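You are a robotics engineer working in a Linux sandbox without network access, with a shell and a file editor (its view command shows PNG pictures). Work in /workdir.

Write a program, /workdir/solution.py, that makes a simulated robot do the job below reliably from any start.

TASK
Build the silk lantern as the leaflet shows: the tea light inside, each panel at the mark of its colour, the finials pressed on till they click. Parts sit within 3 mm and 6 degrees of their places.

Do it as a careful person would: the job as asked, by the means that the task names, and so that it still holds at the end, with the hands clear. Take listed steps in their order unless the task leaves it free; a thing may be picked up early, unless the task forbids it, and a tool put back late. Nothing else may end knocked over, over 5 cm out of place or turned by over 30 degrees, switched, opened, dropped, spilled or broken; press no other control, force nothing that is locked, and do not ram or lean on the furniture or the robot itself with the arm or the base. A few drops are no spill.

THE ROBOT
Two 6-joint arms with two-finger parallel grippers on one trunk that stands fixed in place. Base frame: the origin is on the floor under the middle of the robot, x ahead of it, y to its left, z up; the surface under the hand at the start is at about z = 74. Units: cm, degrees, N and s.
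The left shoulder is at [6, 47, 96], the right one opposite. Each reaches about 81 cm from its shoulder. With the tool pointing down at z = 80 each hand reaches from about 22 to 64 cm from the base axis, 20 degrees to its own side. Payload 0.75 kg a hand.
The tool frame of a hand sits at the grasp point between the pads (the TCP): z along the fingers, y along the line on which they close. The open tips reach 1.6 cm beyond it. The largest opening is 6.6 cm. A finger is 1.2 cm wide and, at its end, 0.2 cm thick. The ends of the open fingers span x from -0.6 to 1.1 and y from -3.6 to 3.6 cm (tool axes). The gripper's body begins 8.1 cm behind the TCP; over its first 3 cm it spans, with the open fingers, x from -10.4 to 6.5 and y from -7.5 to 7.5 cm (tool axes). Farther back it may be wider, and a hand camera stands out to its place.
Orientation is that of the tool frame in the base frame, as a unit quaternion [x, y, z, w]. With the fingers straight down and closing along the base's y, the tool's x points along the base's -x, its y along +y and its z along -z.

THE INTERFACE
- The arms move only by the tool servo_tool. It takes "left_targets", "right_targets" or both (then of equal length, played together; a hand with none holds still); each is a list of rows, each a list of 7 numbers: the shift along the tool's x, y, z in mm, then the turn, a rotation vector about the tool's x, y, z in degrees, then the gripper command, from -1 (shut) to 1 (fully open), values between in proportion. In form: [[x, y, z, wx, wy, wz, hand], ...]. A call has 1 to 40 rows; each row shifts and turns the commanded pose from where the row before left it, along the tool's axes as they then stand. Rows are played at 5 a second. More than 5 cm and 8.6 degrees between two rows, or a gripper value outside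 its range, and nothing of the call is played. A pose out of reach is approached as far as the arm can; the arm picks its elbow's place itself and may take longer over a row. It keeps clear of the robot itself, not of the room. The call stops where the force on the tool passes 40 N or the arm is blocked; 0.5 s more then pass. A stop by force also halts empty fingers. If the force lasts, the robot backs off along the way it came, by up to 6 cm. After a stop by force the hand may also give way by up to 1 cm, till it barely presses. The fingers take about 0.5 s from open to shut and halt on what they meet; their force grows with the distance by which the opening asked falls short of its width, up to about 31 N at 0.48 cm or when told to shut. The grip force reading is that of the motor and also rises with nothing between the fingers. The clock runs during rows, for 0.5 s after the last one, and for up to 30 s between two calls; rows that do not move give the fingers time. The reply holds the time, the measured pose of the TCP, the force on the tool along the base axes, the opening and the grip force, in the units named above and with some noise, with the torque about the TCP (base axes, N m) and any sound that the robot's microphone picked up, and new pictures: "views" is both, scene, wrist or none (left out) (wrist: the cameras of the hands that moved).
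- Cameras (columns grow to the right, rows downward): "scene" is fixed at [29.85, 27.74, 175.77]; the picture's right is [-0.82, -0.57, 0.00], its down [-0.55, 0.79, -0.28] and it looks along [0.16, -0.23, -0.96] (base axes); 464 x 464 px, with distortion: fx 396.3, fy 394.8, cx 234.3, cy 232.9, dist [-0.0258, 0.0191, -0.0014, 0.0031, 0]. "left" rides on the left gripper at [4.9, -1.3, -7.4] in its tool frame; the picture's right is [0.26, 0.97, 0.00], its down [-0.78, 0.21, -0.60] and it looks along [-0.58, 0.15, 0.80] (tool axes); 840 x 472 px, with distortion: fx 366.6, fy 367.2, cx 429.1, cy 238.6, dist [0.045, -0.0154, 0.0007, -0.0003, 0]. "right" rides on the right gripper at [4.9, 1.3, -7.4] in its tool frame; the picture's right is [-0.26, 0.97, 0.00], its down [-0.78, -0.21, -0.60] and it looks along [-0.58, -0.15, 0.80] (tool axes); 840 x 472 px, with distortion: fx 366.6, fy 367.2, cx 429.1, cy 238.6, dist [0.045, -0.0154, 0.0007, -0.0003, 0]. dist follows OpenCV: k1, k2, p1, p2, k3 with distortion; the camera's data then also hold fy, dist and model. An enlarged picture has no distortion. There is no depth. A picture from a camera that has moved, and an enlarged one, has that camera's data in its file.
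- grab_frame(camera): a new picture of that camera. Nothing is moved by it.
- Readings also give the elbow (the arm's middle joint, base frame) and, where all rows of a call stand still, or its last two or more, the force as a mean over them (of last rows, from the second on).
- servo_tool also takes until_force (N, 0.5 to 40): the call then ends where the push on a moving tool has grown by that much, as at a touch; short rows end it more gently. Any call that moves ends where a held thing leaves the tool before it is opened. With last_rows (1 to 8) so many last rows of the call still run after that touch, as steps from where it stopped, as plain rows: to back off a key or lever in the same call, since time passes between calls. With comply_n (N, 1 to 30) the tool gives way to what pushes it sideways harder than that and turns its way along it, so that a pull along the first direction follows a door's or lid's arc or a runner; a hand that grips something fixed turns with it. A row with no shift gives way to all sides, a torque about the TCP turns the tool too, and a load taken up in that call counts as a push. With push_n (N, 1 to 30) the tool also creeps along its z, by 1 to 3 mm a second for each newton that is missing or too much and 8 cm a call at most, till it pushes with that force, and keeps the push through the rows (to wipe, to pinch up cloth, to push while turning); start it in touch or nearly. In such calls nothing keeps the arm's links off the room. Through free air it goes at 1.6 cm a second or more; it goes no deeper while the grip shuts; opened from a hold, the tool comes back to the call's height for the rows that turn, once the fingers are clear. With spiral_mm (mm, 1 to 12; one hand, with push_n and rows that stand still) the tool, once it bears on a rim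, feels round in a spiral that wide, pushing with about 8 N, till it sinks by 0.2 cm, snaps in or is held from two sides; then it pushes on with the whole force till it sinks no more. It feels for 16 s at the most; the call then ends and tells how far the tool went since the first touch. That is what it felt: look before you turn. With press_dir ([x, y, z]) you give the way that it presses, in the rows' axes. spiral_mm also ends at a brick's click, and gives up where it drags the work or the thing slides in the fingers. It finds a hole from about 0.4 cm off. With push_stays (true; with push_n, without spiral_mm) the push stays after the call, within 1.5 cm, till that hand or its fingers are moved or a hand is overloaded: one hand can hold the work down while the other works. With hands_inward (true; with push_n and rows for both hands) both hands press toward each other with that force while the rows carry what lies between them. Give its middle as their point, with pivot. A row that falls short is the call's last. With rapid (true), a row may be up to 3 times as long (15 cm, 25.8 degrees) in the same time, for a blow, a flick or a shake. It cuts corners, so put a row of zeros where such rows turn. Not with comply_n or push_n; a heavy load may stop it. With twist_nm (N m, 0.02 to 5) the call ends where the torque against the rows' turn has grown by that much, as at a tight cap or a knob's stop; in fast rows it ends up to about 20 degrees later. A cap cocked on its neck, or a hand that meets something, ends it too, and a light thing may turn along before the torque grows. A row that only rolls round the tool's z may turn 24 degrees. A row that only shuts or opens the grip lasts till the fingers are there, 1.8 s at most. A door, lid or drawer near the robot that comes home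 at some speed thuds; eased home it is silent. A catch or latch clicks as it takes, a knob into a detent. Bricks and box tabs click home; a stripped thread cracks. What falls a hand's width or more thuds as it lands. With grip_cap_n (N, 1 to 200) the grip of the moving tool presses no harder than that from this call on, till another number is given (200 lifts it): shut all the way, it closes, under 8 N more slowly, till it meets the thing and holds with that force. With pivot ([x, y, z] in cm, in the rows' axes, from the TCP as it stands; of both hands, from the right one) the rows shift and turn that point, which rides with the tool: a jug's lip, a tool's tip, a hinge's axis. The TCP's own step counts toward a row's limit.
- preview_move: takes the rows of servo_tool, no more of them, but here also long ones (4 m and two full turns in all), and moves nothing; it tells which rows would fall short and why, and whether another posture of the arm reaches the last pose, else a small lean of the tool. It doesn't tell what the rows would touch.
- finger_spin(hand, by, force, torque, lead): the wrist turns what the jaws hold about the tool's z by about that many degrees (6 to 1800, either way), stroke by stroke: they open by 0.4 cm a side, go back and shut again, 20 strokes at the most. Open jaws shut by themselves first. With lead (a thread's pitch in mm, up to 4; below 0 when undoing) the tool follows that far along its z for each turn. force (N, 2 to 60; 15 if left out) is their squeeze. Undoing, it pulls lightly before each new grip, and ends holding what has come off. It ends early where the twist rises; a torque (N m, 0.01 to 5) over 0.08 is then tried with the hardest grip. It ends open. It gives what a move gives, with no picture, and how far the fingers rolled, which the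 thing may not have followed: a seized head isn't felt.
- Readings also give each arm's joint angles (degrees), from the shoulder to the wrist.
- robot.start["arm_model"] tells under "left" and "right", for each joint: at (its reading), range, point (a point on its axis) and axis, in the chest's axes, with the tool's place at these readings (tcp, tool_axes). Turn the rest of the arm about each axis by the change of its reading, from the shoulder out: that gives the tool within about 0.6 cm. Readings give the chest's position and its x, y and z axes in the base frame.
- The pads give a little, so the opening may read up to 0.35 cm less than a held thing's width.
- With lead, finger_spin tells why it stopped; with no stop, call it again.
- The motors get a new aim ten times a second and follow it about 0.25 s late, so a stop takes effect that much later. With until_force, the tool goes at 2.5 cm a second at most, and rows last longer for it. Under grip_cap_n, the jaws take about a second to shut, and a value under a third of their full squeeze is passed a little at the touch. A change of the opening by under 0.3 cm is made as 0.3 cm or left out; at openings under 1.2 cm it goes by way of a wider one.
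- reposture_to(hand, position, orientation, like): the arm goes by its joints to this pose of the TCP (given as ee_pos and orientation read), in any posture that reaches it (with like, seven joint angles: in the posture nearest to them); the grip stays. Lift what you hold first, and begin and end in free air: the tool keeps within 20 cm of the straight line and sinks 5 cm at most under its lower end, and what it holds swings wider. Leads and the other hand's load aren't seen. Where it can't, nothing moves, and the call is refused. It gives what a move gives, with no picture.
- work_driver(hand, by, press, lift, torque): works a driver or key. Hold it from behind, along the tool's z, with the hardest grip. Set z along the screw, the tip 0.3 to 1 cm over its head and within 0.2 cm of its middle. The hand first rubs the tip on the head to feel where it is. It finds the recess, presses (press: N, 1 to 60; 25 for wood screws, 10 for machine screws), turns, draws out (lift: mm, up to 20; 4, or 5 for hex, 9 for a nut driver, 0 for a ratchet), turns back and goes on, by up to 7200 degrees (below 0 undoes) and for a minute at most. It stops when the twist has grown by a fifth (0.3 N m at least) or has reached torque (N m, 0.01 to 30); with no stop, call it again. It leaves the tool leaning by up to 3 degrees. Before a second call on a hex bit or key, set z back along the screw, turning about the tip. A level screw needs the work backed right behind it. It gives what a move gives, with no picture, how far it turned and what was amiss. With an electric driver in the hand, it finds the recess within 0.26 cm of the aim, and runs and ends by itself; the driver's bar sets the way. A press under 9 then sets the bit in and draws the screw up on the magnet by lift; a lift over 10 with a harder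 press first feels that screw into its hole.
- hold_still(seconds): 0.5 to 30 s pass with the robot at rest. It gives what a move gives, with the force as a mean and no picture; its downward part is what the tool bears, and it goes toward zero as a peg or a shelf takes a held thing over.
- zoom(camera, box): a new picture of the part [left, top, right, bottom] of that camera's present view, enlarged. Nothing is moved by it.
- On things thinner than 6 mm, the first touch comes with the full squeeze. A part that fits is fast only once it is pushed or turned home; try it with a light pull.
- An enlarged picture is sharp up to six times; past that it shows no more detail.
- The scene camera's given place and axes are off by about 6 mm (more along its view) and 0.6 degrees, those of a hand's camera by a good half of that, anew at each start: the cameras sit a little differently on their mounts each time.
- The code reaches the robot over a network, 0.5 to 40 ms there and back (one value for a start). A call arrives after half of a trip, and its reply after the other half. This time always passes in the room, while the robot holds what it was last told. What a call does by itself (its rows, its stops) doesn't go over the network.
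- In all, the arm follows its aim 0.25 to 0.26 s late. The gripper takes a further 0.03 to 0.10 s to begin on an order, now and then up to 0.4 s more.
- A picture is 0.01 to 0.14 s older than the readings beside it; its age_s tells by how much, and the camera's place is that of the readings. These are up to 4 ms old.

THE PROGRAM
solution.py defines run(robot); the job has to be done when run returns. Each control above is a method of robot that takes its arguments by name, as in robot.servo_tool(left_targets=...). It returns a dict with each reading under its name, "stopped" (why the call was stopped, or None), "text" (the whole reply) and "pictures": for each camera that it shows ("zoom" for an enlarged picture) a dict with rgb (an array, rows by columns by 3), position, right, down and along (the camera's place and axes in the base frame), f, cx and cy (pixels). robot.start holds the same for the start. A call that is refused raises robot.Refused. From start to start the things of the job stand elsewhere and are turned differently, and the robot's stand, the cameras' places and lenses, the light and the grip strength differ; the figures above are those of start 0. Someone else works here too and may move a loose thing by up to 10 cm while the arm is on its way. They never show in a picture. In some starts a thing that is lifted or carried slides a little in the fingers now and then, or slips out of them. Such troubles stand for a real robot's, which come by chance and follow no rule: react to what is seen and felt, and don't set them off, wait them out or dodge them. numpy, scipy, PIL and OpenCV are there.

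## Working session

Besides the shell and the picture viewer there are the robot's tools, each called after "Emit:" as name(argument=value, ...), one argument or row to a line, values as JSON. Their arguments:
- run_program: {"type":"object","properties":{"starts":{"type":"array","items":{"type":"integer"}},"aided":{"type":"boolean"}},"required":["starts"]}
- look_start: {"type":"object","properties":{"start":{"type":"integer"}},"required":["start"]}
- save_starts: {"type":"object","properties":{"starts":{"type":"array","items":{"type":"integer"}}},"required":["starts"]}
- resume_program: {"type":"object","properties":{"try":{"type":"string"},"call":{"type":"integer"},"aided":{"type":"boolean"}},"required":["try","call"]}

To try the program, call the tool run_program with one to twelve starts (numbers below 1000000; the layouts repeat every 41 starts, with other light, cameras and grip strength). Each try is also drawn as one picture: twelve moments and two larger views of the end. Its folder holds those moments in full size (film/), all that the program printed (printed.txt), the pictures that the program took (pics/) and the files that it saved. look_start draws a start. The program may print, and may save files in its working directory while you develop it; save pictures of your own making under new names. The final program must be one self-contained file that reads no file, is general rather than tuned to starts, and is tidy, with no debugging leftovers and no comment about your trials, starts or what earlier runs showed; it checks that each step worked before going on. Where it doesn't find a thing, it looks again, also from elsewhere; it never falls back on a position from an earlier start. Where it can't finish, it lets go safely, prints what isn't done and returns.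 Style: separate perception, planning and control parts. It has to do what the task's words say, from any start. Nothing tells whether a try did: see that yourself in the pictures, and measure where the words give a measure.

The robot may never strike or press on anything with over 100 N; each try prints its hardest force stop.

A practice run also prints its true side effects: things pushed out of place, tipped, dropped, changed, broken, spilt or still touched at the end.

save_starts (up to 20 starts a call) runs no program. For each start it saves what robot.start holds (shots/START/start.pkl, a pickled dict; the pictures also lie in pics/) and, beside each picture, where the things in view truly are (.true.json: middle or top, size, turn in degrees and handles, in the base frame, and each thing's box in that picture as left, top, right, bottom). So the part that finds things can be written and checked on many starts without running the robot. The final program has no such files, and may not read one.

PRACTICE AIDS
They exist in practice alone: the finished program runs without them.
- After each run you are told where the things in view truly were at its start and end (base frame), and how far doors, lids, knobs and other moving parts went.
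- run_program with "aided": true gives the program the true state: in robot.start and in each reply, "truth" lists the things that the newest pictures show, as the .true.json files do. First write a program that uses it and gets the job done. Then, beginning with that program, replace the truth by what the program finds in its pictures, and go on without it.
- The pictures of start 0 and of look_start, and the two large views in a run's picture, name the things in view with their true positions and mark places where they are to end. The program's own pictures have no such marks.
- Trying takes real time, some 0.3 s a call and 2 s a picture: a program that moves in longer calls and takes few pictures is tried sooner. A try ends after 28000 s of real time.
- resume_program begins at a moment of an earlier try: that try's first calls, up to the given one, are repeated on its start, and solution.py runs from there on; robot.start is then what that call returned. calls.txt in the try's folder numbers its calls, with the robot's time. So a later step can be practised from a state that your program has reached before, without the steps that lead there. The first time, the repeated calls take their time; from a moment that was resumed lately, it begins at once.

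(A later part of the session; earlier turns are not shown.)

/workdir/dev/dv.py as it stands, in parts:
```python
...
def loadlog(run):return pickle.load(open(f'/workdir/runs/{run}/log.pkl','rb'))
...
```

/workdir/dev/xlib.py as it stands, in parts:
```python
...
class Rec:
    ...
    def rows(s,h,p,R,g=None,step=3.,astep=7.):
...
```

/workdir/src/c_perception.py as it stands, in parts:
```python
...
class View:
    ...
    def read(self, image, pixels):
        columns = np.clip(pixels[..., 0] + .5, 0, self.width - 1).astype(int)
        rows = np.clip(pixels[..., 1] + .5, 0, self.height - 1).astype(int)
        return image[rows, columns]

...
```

View /workdir/tmp/a.png

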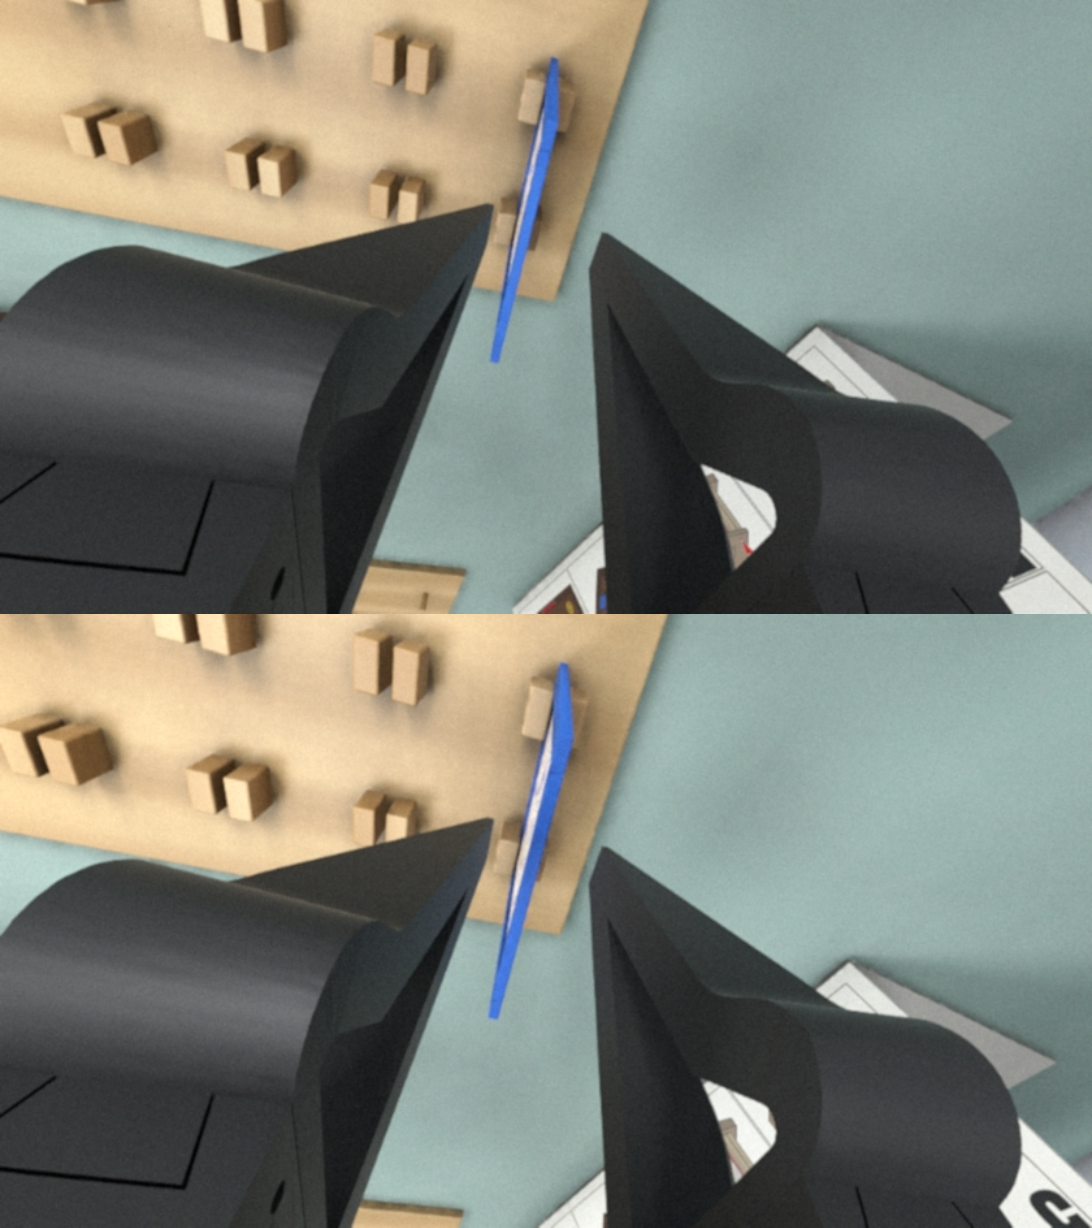

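Emit:
run_program(
  starts=[2,5,6,15,7,12,24,34,36],
  aided=true,
)

```text
start 2: the program ran to its end; ended at 1830 s after 1201 calls; force stops 0; side effects: none; picture: runs/028_start2/film.png
truly, at the start (base frame, cm): lantern base middle [46.8, 5.8, 80.3], turned 14.0 degrees; grooved post middle [47.3, -11.4, 79.5], turned -89.0 degrees; grooved post middle [53.8, -11.3, 79.5], turned -89.0 degrees; grooved post middle [47.4, -17.4, 79.5], turned -89.0 degrees; grooved post middle [53.9, -17.3, 79.5], turned -89.0 degrees; battery tea light middle [32.4, 24.2, 76.7], turned -149.0 degrees; red silk panel middle [46.0, 25.7, 79.3], turned -83.0 degrees; blue silk panel middle [56.9, 27.1, 79.3], turned -83.0 degrees; black silk panel middle [51.5, 26.4, 79.3], turned -83.0 degrees; yellow silk panel middle [40.6, 25.0, 79.3], turned -83.0 degrees; lantern top frame middle [36.1, -19.0, 76.4], turned -89.0 degrees; gold finial middle [48.0, -23.1, 75.8], turned 91.0 degrees; gold finial middle [55.9, -21.0, 75.8], turned 38.0 degrees; gold finial middle [53.9, -28.0, 75.8], turned 91.0 degrees; panel board middle [46.1, 25.7, 75.3], turned -83.0 degrees; post board middle [42.9, -18.9, 75.2], turned -89.0 degrees
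truly, at the end (base frame, cm): lantern base middle [33.0, 2.0, 80.3], turned -8.0 degrees; grooved post middle [38.7, 6.2, 80.1], turned -99.0 degrees; battery tea light middle [33.1, 1.9, 77.1], turned -13.0 degrees; blue silk panel middle [38.0, 1.3, 80.3], turned -99.0 degrees; black silk panel middle [33.8, 6.9, 80.3], turned -9.0 degrees; yellow silk panel middle [28.1, 2.8, 80.3], turned -99.0 degrees; lantern top frame middle [33.0, 2.0, 85.3], turned 172.0 degrees; gold finial middle [38.7, 6.2, 86.9], turned 55.0 degrees; gold finial middle [27.4, -2.2, 86.8], turned 99.0 degrees; gold finial middle [28.8, 7.6, 86.8], turned 51.0 degrees; gold finial middle [37.3, -3.7, 86.9], turned 141.0 degrees; panel board middle [46.6, 25.8, 75.3], turned -83.0 degrees; post board middle [42.9, -19.0, 75.2], turned -89.0 degrees
Trouble: the finial has not clicked
Trouble: the finial has not clicked
Trouble: the finial has not clicked
Trouble: the finial has not clicked
Trouble: the finial has not clicked
Trouble: the finial has not clicked
Trouble: the finial has not clicked
Not done: finial (no click heard), finial (no click heard)
calls 1201 pictures 231 t 1829.7 real 2755 s, in calls 2287 s

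start 5: the program ran to its end; ended at 1781 s after 1116 calls; force stops 0; side effects: none; picture: runs/028_start5/film.png
truly, at the start (base frame, cm): lantern base middle [44.1, 13.0, 80.3], turned 78.0 degrees; grooved post middle [46.3, -3.1, 79.5], turned -89.0 degrees; grooved post middle [52.7, -2.9, 79.5], turned -89.0 degrees; grooved post middle [46.4, -9.1, 79.5], turned -89.0 degrees; grooved post middle [52.9, -8.9, 79.5], turned -89.0 degrees; battery tea light middle [30.8, 24.5, 76.4], turned 82.0 degrees; red silk panel middle [40.3, 32.8, 79.3], turned -92.0 degrees; blue silk panel middle [51.3, 32.5, 79.3], turned -92.0 degrees; black silk panel middle [45.8, 32.7, 79.3], turned -92.0 degrees; yellow silk panel middle [34.8, 33.0, 79.3], turned -92.0 degrees; lantern top frame middle [35.1, -10.9, 76.4], turned -89.0 degrees; gold finial middle [45.8, -13.7, 75.8], turned -118.0 degrees; gold finial middle [50.4, -13.0, 75.8], turned -43.0 degrees; gold finial middle [47.2, -19.8, 75.8], turned 91.0 degrees; gold finial middle [49.8, -28.0, 75.0], turned -123.0 degrees; post board middle [41.9, -10.7, 75.2], turned -89.0 degrees
truly, at the end (base frame, cm): lantern base middle [27.4, 9.3, 80.3], turned 88.0 degrees; grooved post middle [22.2, 4.5, 80.1], turned -93.0 degrees; grooved post middle [22.6, 14.5, 80.2], turned -2.0 degrees; battery tea light middle [27.4, 9.3, 77.1], turned -180.0 degrees; blue silk panel middle [27.7, 14.3, 80.3], turned -2.0 degrees; black silk panel middle [22.3, 9.5, 80.3], turned 87.0 degrees; yellow silk panel middle [27.2, 4.3, 80.3], turned 177.0 degrees; lantern top frame middle [27.4, 9.3, 85.3], turned -2.0 degrees; gold finial middle [32.2, 4.1, 86.8], turned -100.0 degrees; gold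 finial middle [22.2, 4.5, 86.8], turned -36.0 degrees; gold finial middle [22.6, 14.5, 86.8], turned -165.0 degrees; gold finial middle [32.6, 14.1, 86.8], turned -11.0 degrees; panel board middle [40.4, 32.8, 75.3], turned -92.0 degrees; post board middle [41.9, -10.8, 75.2], turned -89.0 degrees
Trouble: the finial has not clicked
Trouble: the finial has not clicked
Trouble: the finial has not clicked
The lantern is built.
calls 1116 pictures 245 t 1781.5 real 2683 s, in calls 2199 s

start 6: the program ran to its end; ended at 1916 s after 1180 calls; force stops 0; side effects: none; picture: runs/028_start6/film.png
truly, at the start (base frame, cm): lantern base middle [45.2, 5.6, 80.3], turned -119.0 degrees; grooved post middle [48.9, -12.0, 79.5], turned -90.0 degrees; grooved post middle [55.4, -12.0, 79.5], turned -90.0 degrees; grooved post middle [48.9, -18.0, 79.5], turned -90.0 degrees; grooved post middle [55.4, -18.0, 79.5], turned -90.0 degrees; battery tea light middle [30.5, 22.9, 76.5], turned -156.0 degrees; red silk panel middle [45.3, 26.7, 79.3], turned -90.0 degrees; blue silk panel middle [56.3, 26.7, 79.3], turned -90.0 degrees; black silk panel middle [50.8, 26.7, 79.3], turned -90.0 degrees; yellow silk panel middle [39.8, 26.6, 79.3], turned -90.0 degrees; lantern top frame middle [37.6, -19.4, 76.4], turned -90.0 degrees; gold finial middle [46.8, -23.2, 75.8], turned 49.0 degrees; gold finial middle [53.2, -22.8, 75.8], turned -98.0 degrees; gold finial middle [47.6, -33.2, 74.9], turned 155.0 degrees; gold finial middle [60.4, -29.8, 75.0], turned -53.0 degrees; panel board middle [45.4, 26.7, 75.3], turned -90.0 degrees
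truly, at the end (base frame, cm): lantern base middle [33.4, 2.5, 80.3], turned -91.0 degrees; grooved post middle [38.3, -2.5, 80.1], turned -1.0 degrees; grooved post middle [28.3, -2.4, 80.1], turned -91.0 degrees; grooved post middle [38.4, 7.5, 80.1], turned -91.0 degrees; grooved post middle [28.4, 7.6, 80.1], turned -1.0 degrees; battery tea light middle [33.4, 2.5, 77.1], turned 17.0 degrees; red silk panel middle [28.4, 2.6, 80.3], turned 89.0 degrees; blue silk panel middle [33.4, -2.5, 80.3], turned 0.0 degrees; black silk panel middle [38.4, 2.4, 80.3], turned -91.0 degrees; yellow silk panel middle [33.4, 7.5, 80.3], turned 179.0 degrees; lantern top frame middle [33.4, 2.5, 85.3], turned 90.0 degrees; gold finial middle [38.4, 7.4, 86.9], turned 14.0 degrees; gold finial middle [38.3, -2.6, 86.9], turned -49.0 degrees; gold finial middle [28.4, -2.5, 86.8], turned 95.0 degrees; gold finial middle [28.5, 7.5, 86.8], turned 21.0 degrees; panel board middle [45.4, 26.7, 75.3], turned -90.0 degrees
Trouble: the finial has not clicked
Trouble: the finial has not clicked
Trouble: the finial has not clicked
Trouble: the finial has not clicked
Trouble: the finial has not clicked
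Trouble: the finial has not clicked
Trouble: the finial has not clicked
Trouble: the finial has not clicked
Not done: finial (no click heard), finial (no click heard)
calls 1180 pictures 245 t 1916.0 real 2990 s, in calls 2478 s

start 15: the program ran to its end; ended at 1747 s after 1102 calls; force stops 0; side effects: none; picture: runs/028_start15/film.png
truly, at the start (base frame, cm): lantern base middle [46.9, 0.9, 80.3], turned 23.0 degrees; grooved post middle [49.5, -17.0, 79.5], turned -87.0 degrees; grooved post middle [56.0, -16.7, 79.5], turned -87.0 degrees; grooved post middle [49.8, -23.0, 79.5], turned -87.0 degrees; grooved post middle [56.3, -22.6, 79.5], turned -87.0 degrees; battery tea light middle [35.6, 28.3, 76.7], turned 172.0 degrees; red silk panel middle [46.7, 23.7, 79.3], turned -88.0 degrees; blue silk panel middle [57.6, 24.1, 79.3], turned -88.0 degrees; black silk panel middle [52.1, 23.9, 79.3], turned -88.0 degrees; yellow silk panel middle [41.2, 23.5, 79.3], turned -88.0 degrees; lantern top frame middle [38.6, -25.0, 76.4], turned -87.0 degrees; gold finial middle [48.3, -28.3, 75.8], turned 3.0 degrees; gold finial middle [57.8, -31.3, 75.8], turned -103.0 degrees; gold finial middle [54.9, -37.0, 74.9], turned 170.0 degrees; gold finial middle [58.5, -36.8, 74.9], turned 19.0 degrees; post board middle [45.3, -24.7, 75.2], turned -87.0 degrees
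truly, at the end (base frame, cm): lantern base middle [34.0, 2.6, 80.3], turned -23.0 degrees; grooved post middle [40.6, 5.3, 80.1], turned -112.0 degrees; battery tea light middle [34.0, 2.7, 77.1], turned -74.0 degrees; blue silk panel middle [38.6, 0.6, 80.3], turned -113.0 degrees; black silk panel middle [35.9, 7.3, 80.3], turned -24.0 degrees; lantern top frame middle [34.0, 2.7, 85.3], turned 157.0 degrees; gold finial middle [40.6, 5.3, 86.8], turned -59.0 degrees; gold finial middle [31.4, 9.2, 86.8], turned -96.0 degrees; gold finial middle [27.4, 0.0, 86.8], turned 19.0 degrees; gold finial middle [36.6, -3.9, 86.8], turned 125.0 degrees; post board middle [45.3, -24.7, 75.2], turned -87.0 degrees; panel board middle [46.7, 23.7, 75.3], turned -88.0 degrees
The lantern is built.
calls 1102 pictures 234 t 1747.4 real 2596 s, in calls 2065 s

start 7: the program ran to its end; ended at 2237 s after 1488 calls; force stops 0; side effects: none; picture: runs/028_start7/film.png
truly, at the start (base frame, cm): lantern base middle [44.9, 0.0, 80.3], turned 170.0 degrees; grooved post middle [52.6, -18.2, 79.5], turned -83.0 degrees; grooved post middle [59.1, -17.5, 79.5], turned -83.0 degrees; grooved post middle [53.3, -24.2, 79.5], turned -83.0 degrees; grooved post middle [59.8, -23.4, 79.5], turned -83.0 degrees; battery tea light middle [37.2, 27.3, 76.5], turned 80.0 degrees; red silk panel middle [51.4, 21.0, 79.3], turned -96.0 degrees; blue silk panel middle [62.4, 19.9, 79.3], turned -96.0 degrees; black silk panel middle [56.9, 20.5, 79.3], turned -96.0 degrees; yellow silk panel middle [46.0, 21.5, 79.3], turned -96.0 degrees; lantern top frame middle [42.3, -27.0, 76.4], turned -83.0 degrees; gold finial middle [54.5, -29.8, 75.8], turned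 97.0 degrees; gold finial middle [58.6, -31.0, 75.8], turned 26.0 degrees; gold finial middle [52.9, -34.1, 75.8], turned 142.0 degrees; gold finial middle [60.8, -34.1, 75.8], turned 97.0 degrees; panel board middle [51.6, 21.0, 75.3], turned -96.0 degrees
truly, at the end (base frame, cm): lantern base middle [39.6, -2.3, 80.3], turned 168.0 degrees; grooved post middle [35.7, 3.7, 80.1], turned -12.0 degrees; grooved post middle [45.6, 1.6, 80.1], turned -102.0 degrees; grooved post middle [43.5, -8.2, 80.1], turned -12.0 degrees; battery tea light middle [39.7, -2.3, 77.1], turned -64.0 degrees; red silk panel middle [40.6, 2.6, 80.3], turned -12.0 degrees; black silk panel middle [38.5, -7.2, 80.3], turned -12.0 degrees; yellow silk panel middle [44.5, -3.3, 80.3], turned -102.0 degrees; lantern top frame middle [39.6, -2.2, 85.3], turned 78.0 degrees; gold finial middle [35.8, 3.7, 86.8], turned 51.0 degrees; gold finial middle [33.7, -6.1, 86.8], turned 36.0 degrees; gold finial middle [45.6, 1.6, 86.8], turned -103.0 degrees; gold finial middle [43.5, -8.2, 86.9], turned 108.0 degrees; post board middle [49.0, -26.2, 75.2], turned -83.0 degrees; panel board middle [51.5, 21.0, 75.3], turned -95.0 degrees
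Trouble: the base is not where it was
Trouble: the finial has not clicked
Trouble: the finial has not clicked
Trouble: the finial has not clicked
Trouble: the finial has not clicked
Trouble: the finial has not clicked
Trouble: the finial has not clicked
Trouble: the finial has not clicked
Trouble: the finial has not clicked
Trouble: the finial has not clicked
Not done: finial (no click heard), finial (no click heard), finial (no click heard)
calls 1488 pictures 272 t 2237.1 real 3616 s, in calls 3052 s

start 12: the program ran to its end; ended at 263 s after 104 calls; force stops 0; side effects: none; picture: runs/028_start12/film.png
truly, at the start (base frame, cm): lantern base middle [50.0, -2.4, 80.3], turned -85.0 degrees; grooved post middle [54.9, -21.5, 79.5], turned -95.0 degrees; grooved post middle [61.4, -22.0, 79.5], turned -95.0 degrees; grooved post middle [54.4, -27.5, 79.5], turned -95.0 degrees; grooved post middle [60.9, -28.0, 79.5], turned -95.0 degrees; battery tea light middle [37.1, 23.6, 76.7], turned -63.0 degrees; red silk panel middle [50.3, 16.3, 79.3], turned -92.0 degrees; blue silk panel middle [61.3, 15.9, 79.3], turned -92.0 degrees; black silk panel middle [55.8, 16.1, 79.3], turned -92.0 degrees; yellow silk panel middle [44.8, 16.4, 79.3], turned -92.0 degrees; lantern top frame middle [43.0, -28.0, 76.4], turned -95.0 degrees; gold finial middle [54.4, -33.2, 75.8], turned 85.0 degrees; gold finial middle [60.2, -33.7, 75.8], turned 85.0 degrees; gold finial middle [52.1, -36.3, 75.8], turned -108.0 degrees; gold finial middle [61.7, -43.3, 75.0], turned -21.0 degrees; panel board middle [50.4, 16.2, 75.3], turned -92.0 degrees
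truly, at the end (base frame, cm): lantern base middle [39.0, -2.0, 80.3], turned -112.0 degrees; grooved post middle [54.9, -21.5, 79.5], turned -95.0 degrees; grooved post middle [61.4, -22.0, 79.5], turned -95.0 degrees; grooved post middle [54.4, -27.5, 79.5], turned -95.0 degrees; grooved post middle [60.9, -28.0, 79.5], turned -95.0 degrees; battery tea light middle [52.0, 35.6, 75.9], turned -177.0 degrees; red silk panel middle [50.3, 16.3, 79.3], turned -92.0 degrees; blue silk panel middle [61.3, 15.9, 79.3], turned -92.0 degrees; black silk panel middle [55.8, 16.1, 79.3], turned -92.0 degrees; yellow silk panel middle [44.8, 16.4, 79.3], turned -92.0 degrees; lantern top frame middle [43.0, -28.0, 76.4], turned -95.0 degrees; gold finial middle [54.4, -33.2, 75.8], turned 85.0 degrees; gold finial middle [60.2, -33.7, 75.8], turned 85.0 degrees; gold finial middle [52.1, -36.3, 75.8], turned -108.0 degrees; gold finial middle [61.7, -43.3, 75.0], turned -21.0 degrees; post board middle [49.8, -28.6, 75.2], turned -95.0 degrees
Trouble: the base lies otherwise than it seemed
Trouble: out of reach
Trouble: out of reach
Trouble: out of reach
Trouble: out of reach
Trouble: out of reach
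Trouble: out of reach
Trouble: out of reach
Trouble: out of reach
Not done: tea light (not in place), post (not in place), post (not in place), post (not in place), post (not in place), yellow panel (not in place), red panel (not in place), black panel (not in place), blue panel (not in place), top frame (not in place), finial (not in place), finial (not in place), finial (not in place), finial (not in place)
calls 104 pictures 24 t 263.1 real 449 s, in calls 170 s

start 24: the program ran to its end; ended at 1734 s after 981 calls; force stops 0; side effects: none; picture: runs/028_start24/film.png
truly, at the start (base frame, cm): lantern base middle [54.5, 9.4, 80.3], turned -137.0 degrees; grooved post middle [54.5, -8.0, 79.5], turned -90.0 degrees; grooved post middle [61.0, -8.0, 79.5], turned -90.0 degrees; grooved post middle [54.5, -14.0, 79.5], turned -90.0 degrees; grooved post middle [61.0, -14.0, 79.5], turned -90.0 degrees; battery tea light middle [35.0, 32.8, 76.5], turned 114.0 degrees; red silk panel middle [50.4, 32.7, 79.3], turned -107.0 degrees; blue silk panel middle [60.9, 29.4, 79.3], turned -107.0 degrees; black silk panel middle [55.7, 31.1, 79.3], turned -107.0 degrees; yellow silk panel middle [45.2, 34.3, 79.3], turned -107.0 degrees; lantern top frame middle [43.2, -15.5, 76.4], turned -90.0 degrees; gold finial middle [55.0, -19.7, 75.8], turned 90.0 degrees; gold finial middle [63.4, -21.3, 75.8], turned -166.0 degrees; gold finial middle [54.4, -28.9, 74.9], turned 177.0 degrees; gold finial middle [62.9, -28.7, 74.9], turned -160.0 degrees; panel board middle [50.6, 32.6, 75.3], turned -107.0 degrees
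truly, at the end (base frame, cm): lantern base middle [37.4, 5.8, 80.3], turned 174.0 degrees; grooved post middle [31.9, 1.4, 80.1], turned -96.0 degrees; grooved post middle [42.9, 10.3, 80.1], turned -7.0 degrees; grooved post middle [41.8, 0.2, 80.2], turned -5.0 degrees; battery tea light middle [37.4, 5.8, 77.1], turned -87.0 degrees; red silk panel middle [38.0, 10.8, 80.3], turned 174.0 degrees; black silk panel middle [36.8, 0.8, 80.3], turned 174.0 degrees; yellow silk panel middle [42.3, 5.2, 80.3], turned -96.0 degrees; lantern top frame middle [37.4, 5.8, 85.3], turned -6.0 degrees; gold finial middle [42.9, 10.2, 86.8], turned 152.0 degrees; gold finial middle [33.0, 11.3, 86.8], turned -130.0 degrees; gold finial middle [41.8, 0.3, 86.8], turned -156.0 degrees; gold finial middle [62.9, -28.7, 74.9], turned -160.0 degrees; panel board middle [50.3, 32.8, 75.3], turned -107.0 degrees; post board middle [50.0, -15.5, 75.2], turned -90.0 degrees
Trouble: the base is not where it was
Trouble: no way to bring a finial to its place
Trouble: no way to bring a finial to its place
Trouble: no way to bring a finial to its place
Trouble: no way to bring a finial to its place
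Trouble: no way to bring a finial to its place
Trouble: no way to bring a finial to its place
Trouble: no way to bring a finial to its place
Trouble: no way to bring a finial to its place
Trouble: no way to bring a finial to its place
Not done: finial (not in place)
calls 981 pictures 219 t 1733.5 real 2381 s, in calls 1841 s

start 34: the program ran to its end; ended at 1265 s after 721 calls; force stops 0; side effects: none; picture: runs/028_start34/film.png
truly, at the start (base frame, cm): lantern base middle [44.1, 1.9, 80.3], turned -174.0 degrees; grooved post middle [53.8, -19.5, 79.5], turned -86.0 degrees; grooved post middle [60.3, -19.1, 79.5], turned -86.0 degrees; grooved post middle [54.1, -25.5, 79.5], turned -86.0 degrees; grooved post middle [60.6, -25.1, 79.5], turned -86.0 degrees; battery tea light middle [35.2, 20.7, 76.4], turned -127.0 degrees; red silk panel middle [51.2, 26.0, 79.3], turned -100.0 degrees; blue silk panel middle [62.1, 24.1, 79.3], turned -100.0 degrees; black silk panel middle [56.7, 25.0, 79.3], turned -100.0 degrees; yellow silk panel middle [45.8, 26.9, 79.3], turned -100.0 degrees; lantern top frame middle [43.0, -27.7, 76.4], turned -86.0 degrees; gold finial middle [55.0, -31.2, 75.8], turned 94.0 degrees; gold finial middle [60.8, -30.8, 75.8], turned 94.0 degrees; gold finial middle [55.3, -36.2, 75.8], turned 94.0 degrees; gold finial middle [61.1, -35.8, 75.8], turned 94.0 degrees; panel board middle [51.4, 25.9, 75.3], turned -100.0 degrees
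truly, at the end (base frame, cm): lantern base middle [38.4, 6.6, 80.3], turned -170.0 degrees; grooved post middle [42.5, 12.4, 80.1], turned 8.0 degrees; grooved post middle [44.2, 2.5, 80.1], turned 11.0 degrees; blue silk panel middle [61.8, 24.3, 79.3], turned -99.0 degrees; yellow silk panel middle [43.3, 7.5, 80.3], turned -80.0 degrees; lantern top frame middle [43.0, -27.7, 76.4], turned -86.0 degrees; gold finial middle [55.0, -31.2, 75.8], turned 94.0 degrees; gold finial middle [60.8, -30.8, 75.8], turned 94.0 degrees; gold finial middle [55.3, -36.2, 75.8], turned 94.0 degrees; gold finial middle [61.1, -35.8, 75.8], turned 94.0 degrees; post board middle [49.8, -27.3, 75.2], turned -86.0 degrees; panel board middle [50.8, 26.0, 75.3], turned -99.0 degrees
Trouble: the black panel is not where it was
Trouble: out of reach
Trouble: no way to bring a blue panel to its place
Trouble: no way to bring a blue panel to its place
Trouble: no way to bring a blue panel to its place
Trouble: no way to bring a blue panel to its place
Trouble: no way to bring a blue panel to its place
Trouble: no way to bring a blue panel to its place
Trouble: no way to bring a blue panel to its place
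Trouble: no way to bring a blue panel to its place
Not done: blue panel (not in place), top frame (not in place), finial (not in place), finial (not in place), finial (not in place), finial (not in place)
calls 721 pictures 164 t 1264.8 real 1840 s, in calls 1394 s

start 36: the program ran to its end; ended at 633 s after 326 calls; force stops 0; side effects: none; picture: runs/028_start36/film.png
truly, at the start (base frame, cm): lantern base middle [44.1, 11.5, 80.3], turned 4.0 degrees; grooved post middle [56.9, -6.3, 79.5], turned -94.0 degrees; grooved post middle [63.4, -6.8, 79.5], turned -94.0 degrees; grooved post middle [56.5, -12.3, 79.5], turned -94.0 degrees; grooved post middle [63.0, -12.8, 79.5], turned -94.0 degrees; battery tea light middle [40.2, 31.3, 76.7], turned 106.0 degrees; red silk panel middle [50.2, 30.5, 79.3], turned -83.0 degrees; blue silk panel middle [61.2, 31.8, 79.3], turned -83.0 degrees; black silk panel middle [55.7, 31.1, 79.3], turned -83.0 degrees; yellow silk panel middle [44.8, 29.8, 79.3], turned -83.0 degrees; lantern top frame middle [45.1, -12.9, 76.4], turned -94.0 degrees; gold finial middle [56.5, -18.0, 75.8], turned 86.0 degrees; gold finial middle [62.3, -18.5, 75.8], turned 86.0 degrees; gold finial middle [53.9, -27.9, 75.0], turned -42.0 degrees; gold finial middle [61.9, -23.4, 75.8], turned 86.0 degrees; panel board middle [50.4, 30.5, 75.3], turned -83.0 degrees
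truly, at the end (base frame, cm): lantern base middle [37.6, 6.9, 80.3], turned 3.0 degrees; grooved post middle [42.8, 2.3, 80.1], turned 3.0 degrees; grooved post middle [63.4, -6.8, 79.5], turned -94.0 degrees; grooved post middle [42.3, 12.2, 80.1], turned -86.0 degrees; grooved post middle [32.3, 11.7, 80.1], turned 4.0 degrees; battery tea light middle [37.5, 6.9, 77.1], turned -168.0 degrees; red silk panel middle [50.2, 30.5, 79.3], turned -83.0 degrees; blue silk panel middle [61.2, 31.8, 79.3], turned -83.0 degrees; black silk panel middle [55.7, 31.1, 79.3], turned -83.0 degrees; yellow silk panel middle [44.8, 29.8, 79.3], turned -83.0 degrees; lantern top frame middle [45.1, -12.9, 76.4], turned -94.0 degrees; gold finial middle [56.5, -18.0, 75.8], turned 86.0 degrees; gold finial middle [62.3, -18.5, 75.8], turned 86.0 degrees; gold finial middle [53.9, -27.9, 75.0], turned -42.0 degrees; gold finial middle [61.9, -23.4, 75.8], turned 86.0 degrees; panel board middle [50.4, 30.5, 75.3], turned -83.0 degrees
Trouble: no way to bring a post to its place
Trouble: no way to bring a post to its place
Trouble: no way to bring a post to its place
Trouble: no way to bring a post to its place
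Trouble: no way to bring a post to its place
Trouble: no way to bring a post to its place
Trouble: no way to bring a post to its place
Trouble: no way to bring a post to its place
Trouble: no way to bring a post to its place
Not done: post (not in place), yellow panel (not in place), red panel (not in place), black panel (not in place), blue panel (not in place), top frame (not in place), finial (not in place), finial (not in place), finial (not in place), finial (not in place)
calls 326 pictures 70 t 633.4 real 864 s, in calls 539 s
```

```bash
cd /workdir; for s in 2 5 6 7 15 24; do echo == $s; grep -E "PRESSED|RESULT.*finial" runs/028_start$s/notes.txt | cut -c1-150; done; grep -n -m1 -B34 "PRESSED False" runs/028_start2/notes.txt | cut -c1-150
```

```text
== 2
800 t1254.9 RESULT False finial [0.58 1.39 0.73] [([38.5, 6.2, 86.9], 57.0, 0)]
821 t1285.2 PRESSED False left 180.0 [[38.6, 6.1, 86.9]]
845 t1318.6 PRESSED False left 180.0 [[38.6, 6.1, 86.8]]
867 t1348.8 PRESSED False left 180.0 [[38.7, 6.1, 86.8]]
936 t1436.8 RESULT False finial [0.13 1.65 0.04] [([28.7, 7.6, 86.9], 51.0, 0)]
949 t1459.1 PRESSED True left 180.0 [[28.7, 7.6, 86.8]]
1037 t1568.7 RESULT False finial [0.1  1.86 0.22] [([37.2, -3.8, 86.9], 137.0, 0)]
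1060 t1603.0 PRESSED False right 180.0 [[37.3, -3.7, 86.9]]
1085 t1637.6 PRESSED False right 180.0 [[37.3, -3.7, 86.8]]
1107 t1667.9 PRESSED False right 180.0 [[37.3, -3.6, 86.9]]
1154 t1736.4 RESULT False finial [0.4  2.09 0.13] [([27.3, -2.3, 86.9], 97.0, 0)]
1176 t1768.4 PRESSED False right 180.0 [[27.4, -2.2, 86.8]]
1190 t1791.9 PRESSED True right 180.0 [[27.4, -2.2, 86.8]]
== 5
787 t1309.1 RESULT False finial [0.56 1.88 0.15] [([32.4, 14.2, 86.9], -6.0, 0)]
806 t1337.6 PRESSED False left 180.0 [[32.5, 14.2, 86.9]]
826 t1365.9 PRESSED False left 180.0 [[32.5, 14.2, 86.9]]
840 t1385.6 PRESSED True left 180.0 [[32.5, 14.2, 86.8]]
884 t1452.1 RESULT False finial [0.31 1.05 0.15] [([22.5, 14.6, 86.9], -164.0, 0)]
898 t1477.5 PRESSED True left 180.0 [[22.5, 14.5, 86.8]]
992 t1595.8 RESULT True finial [0.42 0.69 0.17] [([32.1, 4.1, 86.8], -100.0, 0)]
1062 t1680.2 RESULT False finial [0.07 1.94 0.47] [([22.2, 4.6, 86.9], -33.0, 0)]
1082 t1708.7 PRESSED False left 180.0 [[22.2, 4.3, 86.9]]
1103 t1738.3 PRESSED True left 180.0 [[22.2, 4.3, 86.8]]
== 6
741 t1252.4 RESULT False finial [0.8  1.71 0.39] [([38.3, 7.4, 86.9], 13.0, 0)]
764 t1289.1 PRESSED False left 180.0 [[38.4, 7.3, 86.9]]
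787 t1321.9 PRESSED False left 180.0 [[38.5, 7.3, 86.8]]
808 t1350.7 PRESSED False left 180.0 [[38.5, 7.3, 86.8]]
861 t1428.5 RESULT False finial [0.24 2.26 0.07] [([38.3, -2.7, 86.9], -51.0, 0)]
885 t1459.0 PRESSED False right 170.0 [[38.4, -2.6, 86.9]]
911 t1491.0 PRESSED False right 170.0 [[38.5, -2.6, 86.9]]
939 t1528.6 PRESSED False right 170.0 [[38.4, -2.5, 86.8]]
1018 t1632.4 RESULT True finial [0.23 0.65 0.2 ] [([28.4, 7.5, 86.8], 21.0, 0)]
1100 t1781.6 RESULT False finial [0.46 1.71 0.09] [([28.3, -2.5, 86.9], 99.0, 0)]
1123 t1816.9 PRESSED False right 180.0 [[28.4, -2.4, 86.8]]
1148 t1851.3 PRESSED False right 180.0 [[28.4, -2.4, 86.9]]
1169 t1879.6 PRESSED True right 180.0 [[28.4, -2.4, 86.8]]
== 7
1033 t1645.5 RESULT False finial [0.22 1.3  0.18] [([45.5, 1.6, 86.9], -104.0, 0)]
1071 t1692.6 PRESSED True left 160.0 [[45.5, 1.5, 86.8]]
1170 t1816.9 RESULT True finial [0.29 0.55 0.19] [([35.7, 3.7, 86.8], 56.0, 0)]
1192 t1847.7 PRESSED False left 180.0 [[35.7, 3.6, 86.8]]
1216 t1880.7 PRESSED False left 180.0 [[35.7, 3.6, 86.8]]
1238 t1910.4 PRESSED False left 180.0 [[35.7, 3.6, 86.8]]
1305 t1992.1 RESULT False finial [0.2  0.75 0.12] [([43.4, -8.3, 86.9], 118.0, 0)]
1328 t2018.8 PRESSED False right 170.0 [[43.5, -8.2, 86.9]]
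1359 t2055.7 PRESSED False right 180.0 [[43.5, -8.2, 86.9]]
1382 t2088.6 PRESSED False right 180.0 [[43.6, -8.2, 86.8]]
1427 t2150.2 RESULT True finial [ 0.4  -0.36  0.52] [([33.7, -6.2, 86.8], 35.0, 0)]
1445 t2172.6 PRESSED False right 180.0 [[33.7, -6.2, 86.8]]
1466 t2202.7 PRESSED False right 180.0 [[33.7, -6.1, 86.8]]
1485 t2229.2 PRESSED False right 180.0 [[33.7, -6.1, 86.8]]
== 15
874 t1387.3 RESULT False finial [0.22 1.4  0.34] [([40.5, 5.3, 86.9], -56.0, 0)]
893 t1414.7 PRESSED True left 180.0 [[40.5, 5.3, 86.8]]
943 t1485.7 RESULT False finial [0.49 1.35 0.13] [([31.4, 9.2, 86.9], -96.0, 0)]
956 t1515.0 PRESSED True left 180.0 [[31.4, 9.2, 86.8]]
1004 t1583.1 RESULT False finial [0.45 1.78 0.5 ] [([36.6, -3.9, 86.9], 127.0, 0)]
1027 t1617.5 PRESSED True right 180.0 [[36.6, -3.9, 86.8]]
1071 t1687.1 RESULT False finial [0.22 2.01 0.16] [([27.5, 0.0, 86.9], 21.0, 0)]
1092 t1719.7 PRESSED True left 180.0 [[27.5, 0.0, 86.8]]
== 24
850 t1489.7 RESULT False finial [0.56 1.88 0.14] [([42.9, 10.2, 86.9], 152.0, 0)]
863 t1518.6 PRESSED True left 180.0 [[42.9, 10.2, 86.8]]
911 t1594.9 RESULT True finial [0.27 0.39 0.32] [([33.0, 11.4, 86.8], -130.0, 0)]
953 t1665.7 RESULT False finial [0.3  1.35 0.06] [([41.8, 0.3, 86.9], -158.0, 0)]
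978 t1702.1 PRESSED True left 160.0 [[41.8, 0.3, 86.8]]
848-792 t1244.4   fit finial m 0.89 seen 156 like 0.62 sur 6 [-0.3 -0.5  0.7 -2.1  1.9  0. ]
849-792 t1244.4 entered [ 0.6  0.7 -7.5  0.9 -0.5 -0. ] [1.36 1.84 2.56]
850-796 t1248.7   fit base m 0.81 seen 1266 like 0.69 sur 0 [-0.1  0.2 -0.1 -0.   0.  -0.1]
851-796 t1248.7   fit top frame m 0.79 seen 827 like 0.74 sur 1 [ 0.1  0.  -0.2  0.   0.4 -0.1]
852-796 t1248.7   fit finial m 0.68 seen 120 like 0.94 sur 4 [ 0.1  0.6 -0.4  2.4 -2.3  0. ]
853-796 t1248.7   fit top frame m 0.88 seen 1403 like 0.53 sur 5 [ 0.3  0.3 -0.2 -0.2 -0.4  0.3]
854-796 t1248.7   fit finial m 0.88 seen 157 like 0.63 sur 7 [-0.4 -0.6  0.5 -2.5  2.3  0. ]
855-796 t1248.7 lowered [ 0.9  1.2  1.5  1.5 -1.3  0.1] [ 3.32  4.94 11.59]
856-800 t1254.9   fit base m 0.80 seen 1299 like 0.73 sur 0 [-0.3 -0.1 -0.1  0.  -0.   0.1]
857-800 t1254.9   fit top frame m 0.77 seen 1346 like 0.81 sur 1 [ 0.  -0.2 -0.2  0.1  0.2 -0. ]
858-800 t1254.9   fit finial m 0.73 seen 144 like 0.96 sur 4 [-0.7 -0.3  0.9  0.5 -0.   0. ]
859-800 t1254.9   fit top frame m 0.92 seen 902 like 0.79 sur 1 [ 0.   0.3 -0.4 -0.1 -0.3  0.1]
860-800 t1254.9   fit finial m 0.81 seen 245 like 0.87 sur 18 [ 1.3  0.3  0.9 -0.3  0.4 -0.2]
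861-800 t1254.9 RESULT False finial [0.58 1.39 0.73] [([38.5, 6.2, 86.9], 57.0, 0)]
862-800 t1254.9 CHECKPOINT 
863-804 t1268.1   fit finial m 0.84 seen 156 like 0.89 sur 0 [-0.4  0.  -1.6 -0.3 -0.   0.1]
864-804 t1268.1 drift [ 0.    0.01 -0.02] [-0.1 -0.   0. ]
865-806 t1270.9   fit finial m 0.95 seen 111 like 0.93 sur 0 [-0.1  0.5 -1.1  0.1 -0.2  0.2]
866-806 t1270.9 drift [ 0.01  0.04 -0.07] [-0.1 -0.2  0.1]
867-807 t1272.3 reach [-0.6  1.9 -7.5] [ 2.  -2.   3.6]
868-808 t1273.2 reach [ 0.1  0.9 -2. ] [ 2.7 -1.2  2.3]
869-809 t1274.1 reach [-0.   0.9 -0.9] [ 3.7 -4.5 10.3]
870-809 t1274.1 press [0. 0. 0.] [ 3.7 -4.5 10.3]
871-810 t1275.0 press [ 0.81 -0.11 -0.2 ] [ 4.3 -6.1 13.7]
872-811 t1276.0 press [ 1.21 -0.22 -0.43] [ 2.9 -3.9 16.2]
873-812 t1276.9 press [ 1.19 -0.12 -0.39] [ 3.  -3.8 16.6]
874-813 t1277.8 press [ 1.17 -0.11 -0.41] [ 2.6 -2.4 18.4]
875-814 t1278.7 press [ 1.26 -0.12 -0.4 ] [ 2.3 -2.4 21. ]
876-815 t1279.6 press [ 1.25 -0.11 -0.42] [ 1.  -0.2 22.1]
877-816 t1280.6 press [ 1.52 -0.   -0.61] [ 0.1  0.5 24.2]
878-817 t1281.5 press [ 2.04 -0.41 -0.41] [ 1.5  0.5 27.3]
879-818 t1282.4 press [ 3.33 -0.35 -0.31] [ 2.2  0.2 30.3]
880-819 t1283.3 press [ 3.28 -0.31 -0.41] [ 1.7  1.9 32.8]
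881-820 t1284.2 press [ 3.48 -0.41 -0.42] [ 3.6  1.8 35.2]
882:821 t1285.2 PRESSED False left 180.0 [[38.6, 6.1, 86.9]]
```

```bash
cd /workdir; cat > tmp/k5.py <<'E'
exec(open('/workdir/dev/dv.py').read())
import re
for s in (2,5,6,7,15,24):
    run='028_start%d'%s;L=loadlog(run);print('==',s);N=open(f'runs/{run}/notes.txt').read().split('\n')
    for n,(name,kw,r) in enumerate(L):
        if r.get('heard'):
            h='left' if 'left_targets' in kw else 'right';rows=np.array(kw.get(h+'_targets',[[0]*7]))
            print('  heard',n,r['heard'],h,len(rows),'hand',rows[-1,6].round(2),'F before',L[n-1][2][h+'_wrist_force'],'after',r[h+'_wrist_force'],'|',[l.split()[2] for l in N if l.split()[:1] in([str(n-1)],[str(n)]) and 'fit' not in l],'gap',L[n-1][2][h+'_finger_gap'],r[h+'_finger_gap'])
    for i,l in enumerate(N):
        if 'PRESSED False' in l:print('  no  ',[x for x in N[:i] if ' press ' in x][-1])
E
python tmp/k5.py
```

```text
== 2
  heard 948 snap left 2 hand -1.0 F before [0.4, 0.1, 9.8] after [1.7, -1.8, 15.2] | ['press', 'TEXT', 'press'] gap 0.0 0.0
  heard 1189 snap right 2 hand -1.0 F before [1.0, 6.4, 12.4] after [1.2, 5.2, 14.5] | ['press', 'TEXT', 'press'] gap 0.0 0.0
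  no   820 t1284.2 press [ 3.48 -0.41 -0.42] [ 3.6  1.8 35.2]
  no   844 t1317.9 press [ 1.34 -1.35 -1.09] [ 0.3 -2.5 36.9]
  no   866 t1348.1 press [ 2.07 -0.96 -0.24] [ 1.1  2.3 36.5]
  no   1059 t1602.3 press [ 1.63  0.32 -0.99] [ 1.1 -3.4 37.7]
  no   1084 t1636.9 press [ 0.82  0.98 -0.57] [-0.5 -0.8 36.1]
  no   1106 t1667.2 press [ 1.17  0.78 -0.34] [ 0.5  0.2 35.3]
  no   1175 t1767.7 press [ 1.26  0.65 -0.97] [-0.2 -3.2 36.8]
== 5
  heard 839 snap left 2 hand -1.0 F before [1.3, -1.5, 16.0] after [1.1, -1.3, 15.8] | ['press', 'TEXT', 'press'] gap 0.0 0.0
  heard 897 snap left 2 hand -1.0 F before [-0.7, 0.5, 16.5] after [-0.1, 2.2, 21.9] | ['press', 'TEXT', 'press'] gap 0.0 0.0
  heard 980 snap right 3 hand -1.0 F before [2.2, 4.0, 1.6] after [-2.3, -4.6, 1.9] | ['thread', 'STOPPED', 'TEXT'] gap 1.65 1.63
  heard 1102 snap left 2 hand -1.0 F before [1.0, -0.7, 30.3] after [-2.0, -0.8, 33.3] | ['press', 'TEXT', 'press'] gap 0.0 0.0
  no   805 t1336.9 press [ 2.09 -0.44 -1.65] [-0.3  4.3 37.4]
  no   825 t1365.2 press [ 1.56 -1.02 -0.73] [-0.9  3.1 36.4]
  no   1081 t1708.0 press [ 0.47 -3.26 -1.15] [-0.5 -1.4 36.1]
== 6
  heard 1012 snap right 2 hand -1.0 F before [0.5, -1.2, 13.5] after [-0.7, -0.6, 15.2] | ['TEXT'] gap 1.68 1.68
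  heard 1168 snap right 2 hand -1.0 F before [-1.1, -1.1, 33.3] after [-1.8, 0.3, 31.4] | ['press', 'TEXT', 'press'] gap 0.0 0.0
  no   763 t1288.3 press [ 1.58 -1.19 -2.35] [-0.8  2.7 37.2]
  no   786 t1321.1 press [ 2.32 -1.37 -1.69] [ 0.6  2.1 37.8]
  no   807 t1349.9 press [ 1.55 -0.45 -1.29] [ 1.   1.4 35.7]
  no   884 t1458.3 press [ 1.56  1.25 -1.87] [ 0.5 -0.7 36.8]
  no   910 t1490.3 press [ 2.    1.12 -1.15] [-0.9 -0.6 35.1]
  no   938 t1527.9 press [ 1.39  2.16 -1.32] [ 3.3 -1.9 38.5]
  no   1122 t1816.2 press [ 1.36  1.36 -1.46] [ 0.5 -1.  37.4]
  no   1147 t1850.6 press [ 0.93  1.98 -0.66] [-0.2 -2.4 37.7]
== 7
  heard 1070 snap left 2 hand -1.0 F before [3.0, -1.4, 33.9] after [3.4, -2.1, 35.4] | ['press', 'TEXT'] gap 0.0 0.0
  heard 1167 snap right 2 hand -0.03 F before [-2.5, -4.4, 12.3] after [-0.7, -0.8, 10.0] | ['lowered', 'TEXT'] gap 1.64 3.24
  heard 1425 snap right 2 hand -0.03 F before [0.6, 1.6, 13.7] after [-1.1, -1.0, 5.4] | ['lowered', 'TEXT'] gap 1.7 3.18
  no   1191 t1847.0 press [ 2.19 -2.3  -1.54] [ 1.5 -1.6 37.3]
  no   1215 t1879.9 press [ 0.78 -2.35 -0.61] [-1.4  2.1 36.2]
  no   1237 t1909.7 press [ 1.04 -1.7  -0.81] [-1.4  2.1 37.3]
  no   1327 t2018.1 press [ 1.41  1.55 -0.51] [ 0.8 -0.2 37. ]
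  no   1358 t2054.7 press [ 0.68  2.1  -1.32] [-0.2  2.1 35.4]
  no   1381 t2087.9 press [ 2.08  0.62 -1.19] [ 3.3 -0.3 35.7]
  no   1444 t2171.8 press [ 1.55  1.3  -0.35] [-0.9 -2.  35.4]
  no   1465 t2202.0 press [ 0.59  1.98 -0.42] [-2.  -2.4 35.8]
  no   1484 t2228.3 press [ 0.57  1.56 -0.31] [-2.5 -3.  35.1]
== 15
  heard 892 snap left 2 hand -1.0 F before [4.5, -4.1, 11.6] after [3.3, -3.6, 13.4] | ['press', 'TEXT', 'press'] gap 0.0 0.0
  heard 955 snap left 2 hand -1.0 F before [0.6, -0.4, 6.6] after [-0.3, -1.2, 8.0] | ['reach', 'press', 'TEXT', 'press'] gap 0.0 0.0
  heard 1026 snap right 2 hand -1.0 F before [-0.6, 0.4, 33.4] after [-1.0, 0.0, 37.2] | ['press', 'TEXT', 'press'] gap 0.0 0.0
  heard 1091 snap left 2 hand -1.0 F before [0.9, -2.5, 30.2] after [1.9, -2.7, 32.8] | ['press', 'TEXT', 'press'] gap 0.0 0.0
== 24
  heard 862 snap left 2 hand -1.0 F before [3.0, -3.9, 9.8] after [3.3, -2.8, 15.1] | ['press', 'TEXT', 'press'] gap 0.0 0.0
  heard 907 snap right 1 hand -1.0 F before [1.0, 1.7, 12.3] after [-0.9, 0.4, 11.7] | ['TEXT', 'lowered'] gap 1.66 1.66
  heard 977 snap left 2 hand -1.0 F before [4.0, -5.0, 11.9] after [2.9, -4.0, 15.3] | ['press', 'TEXT', 'press'] gap 0.0 0.0
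```

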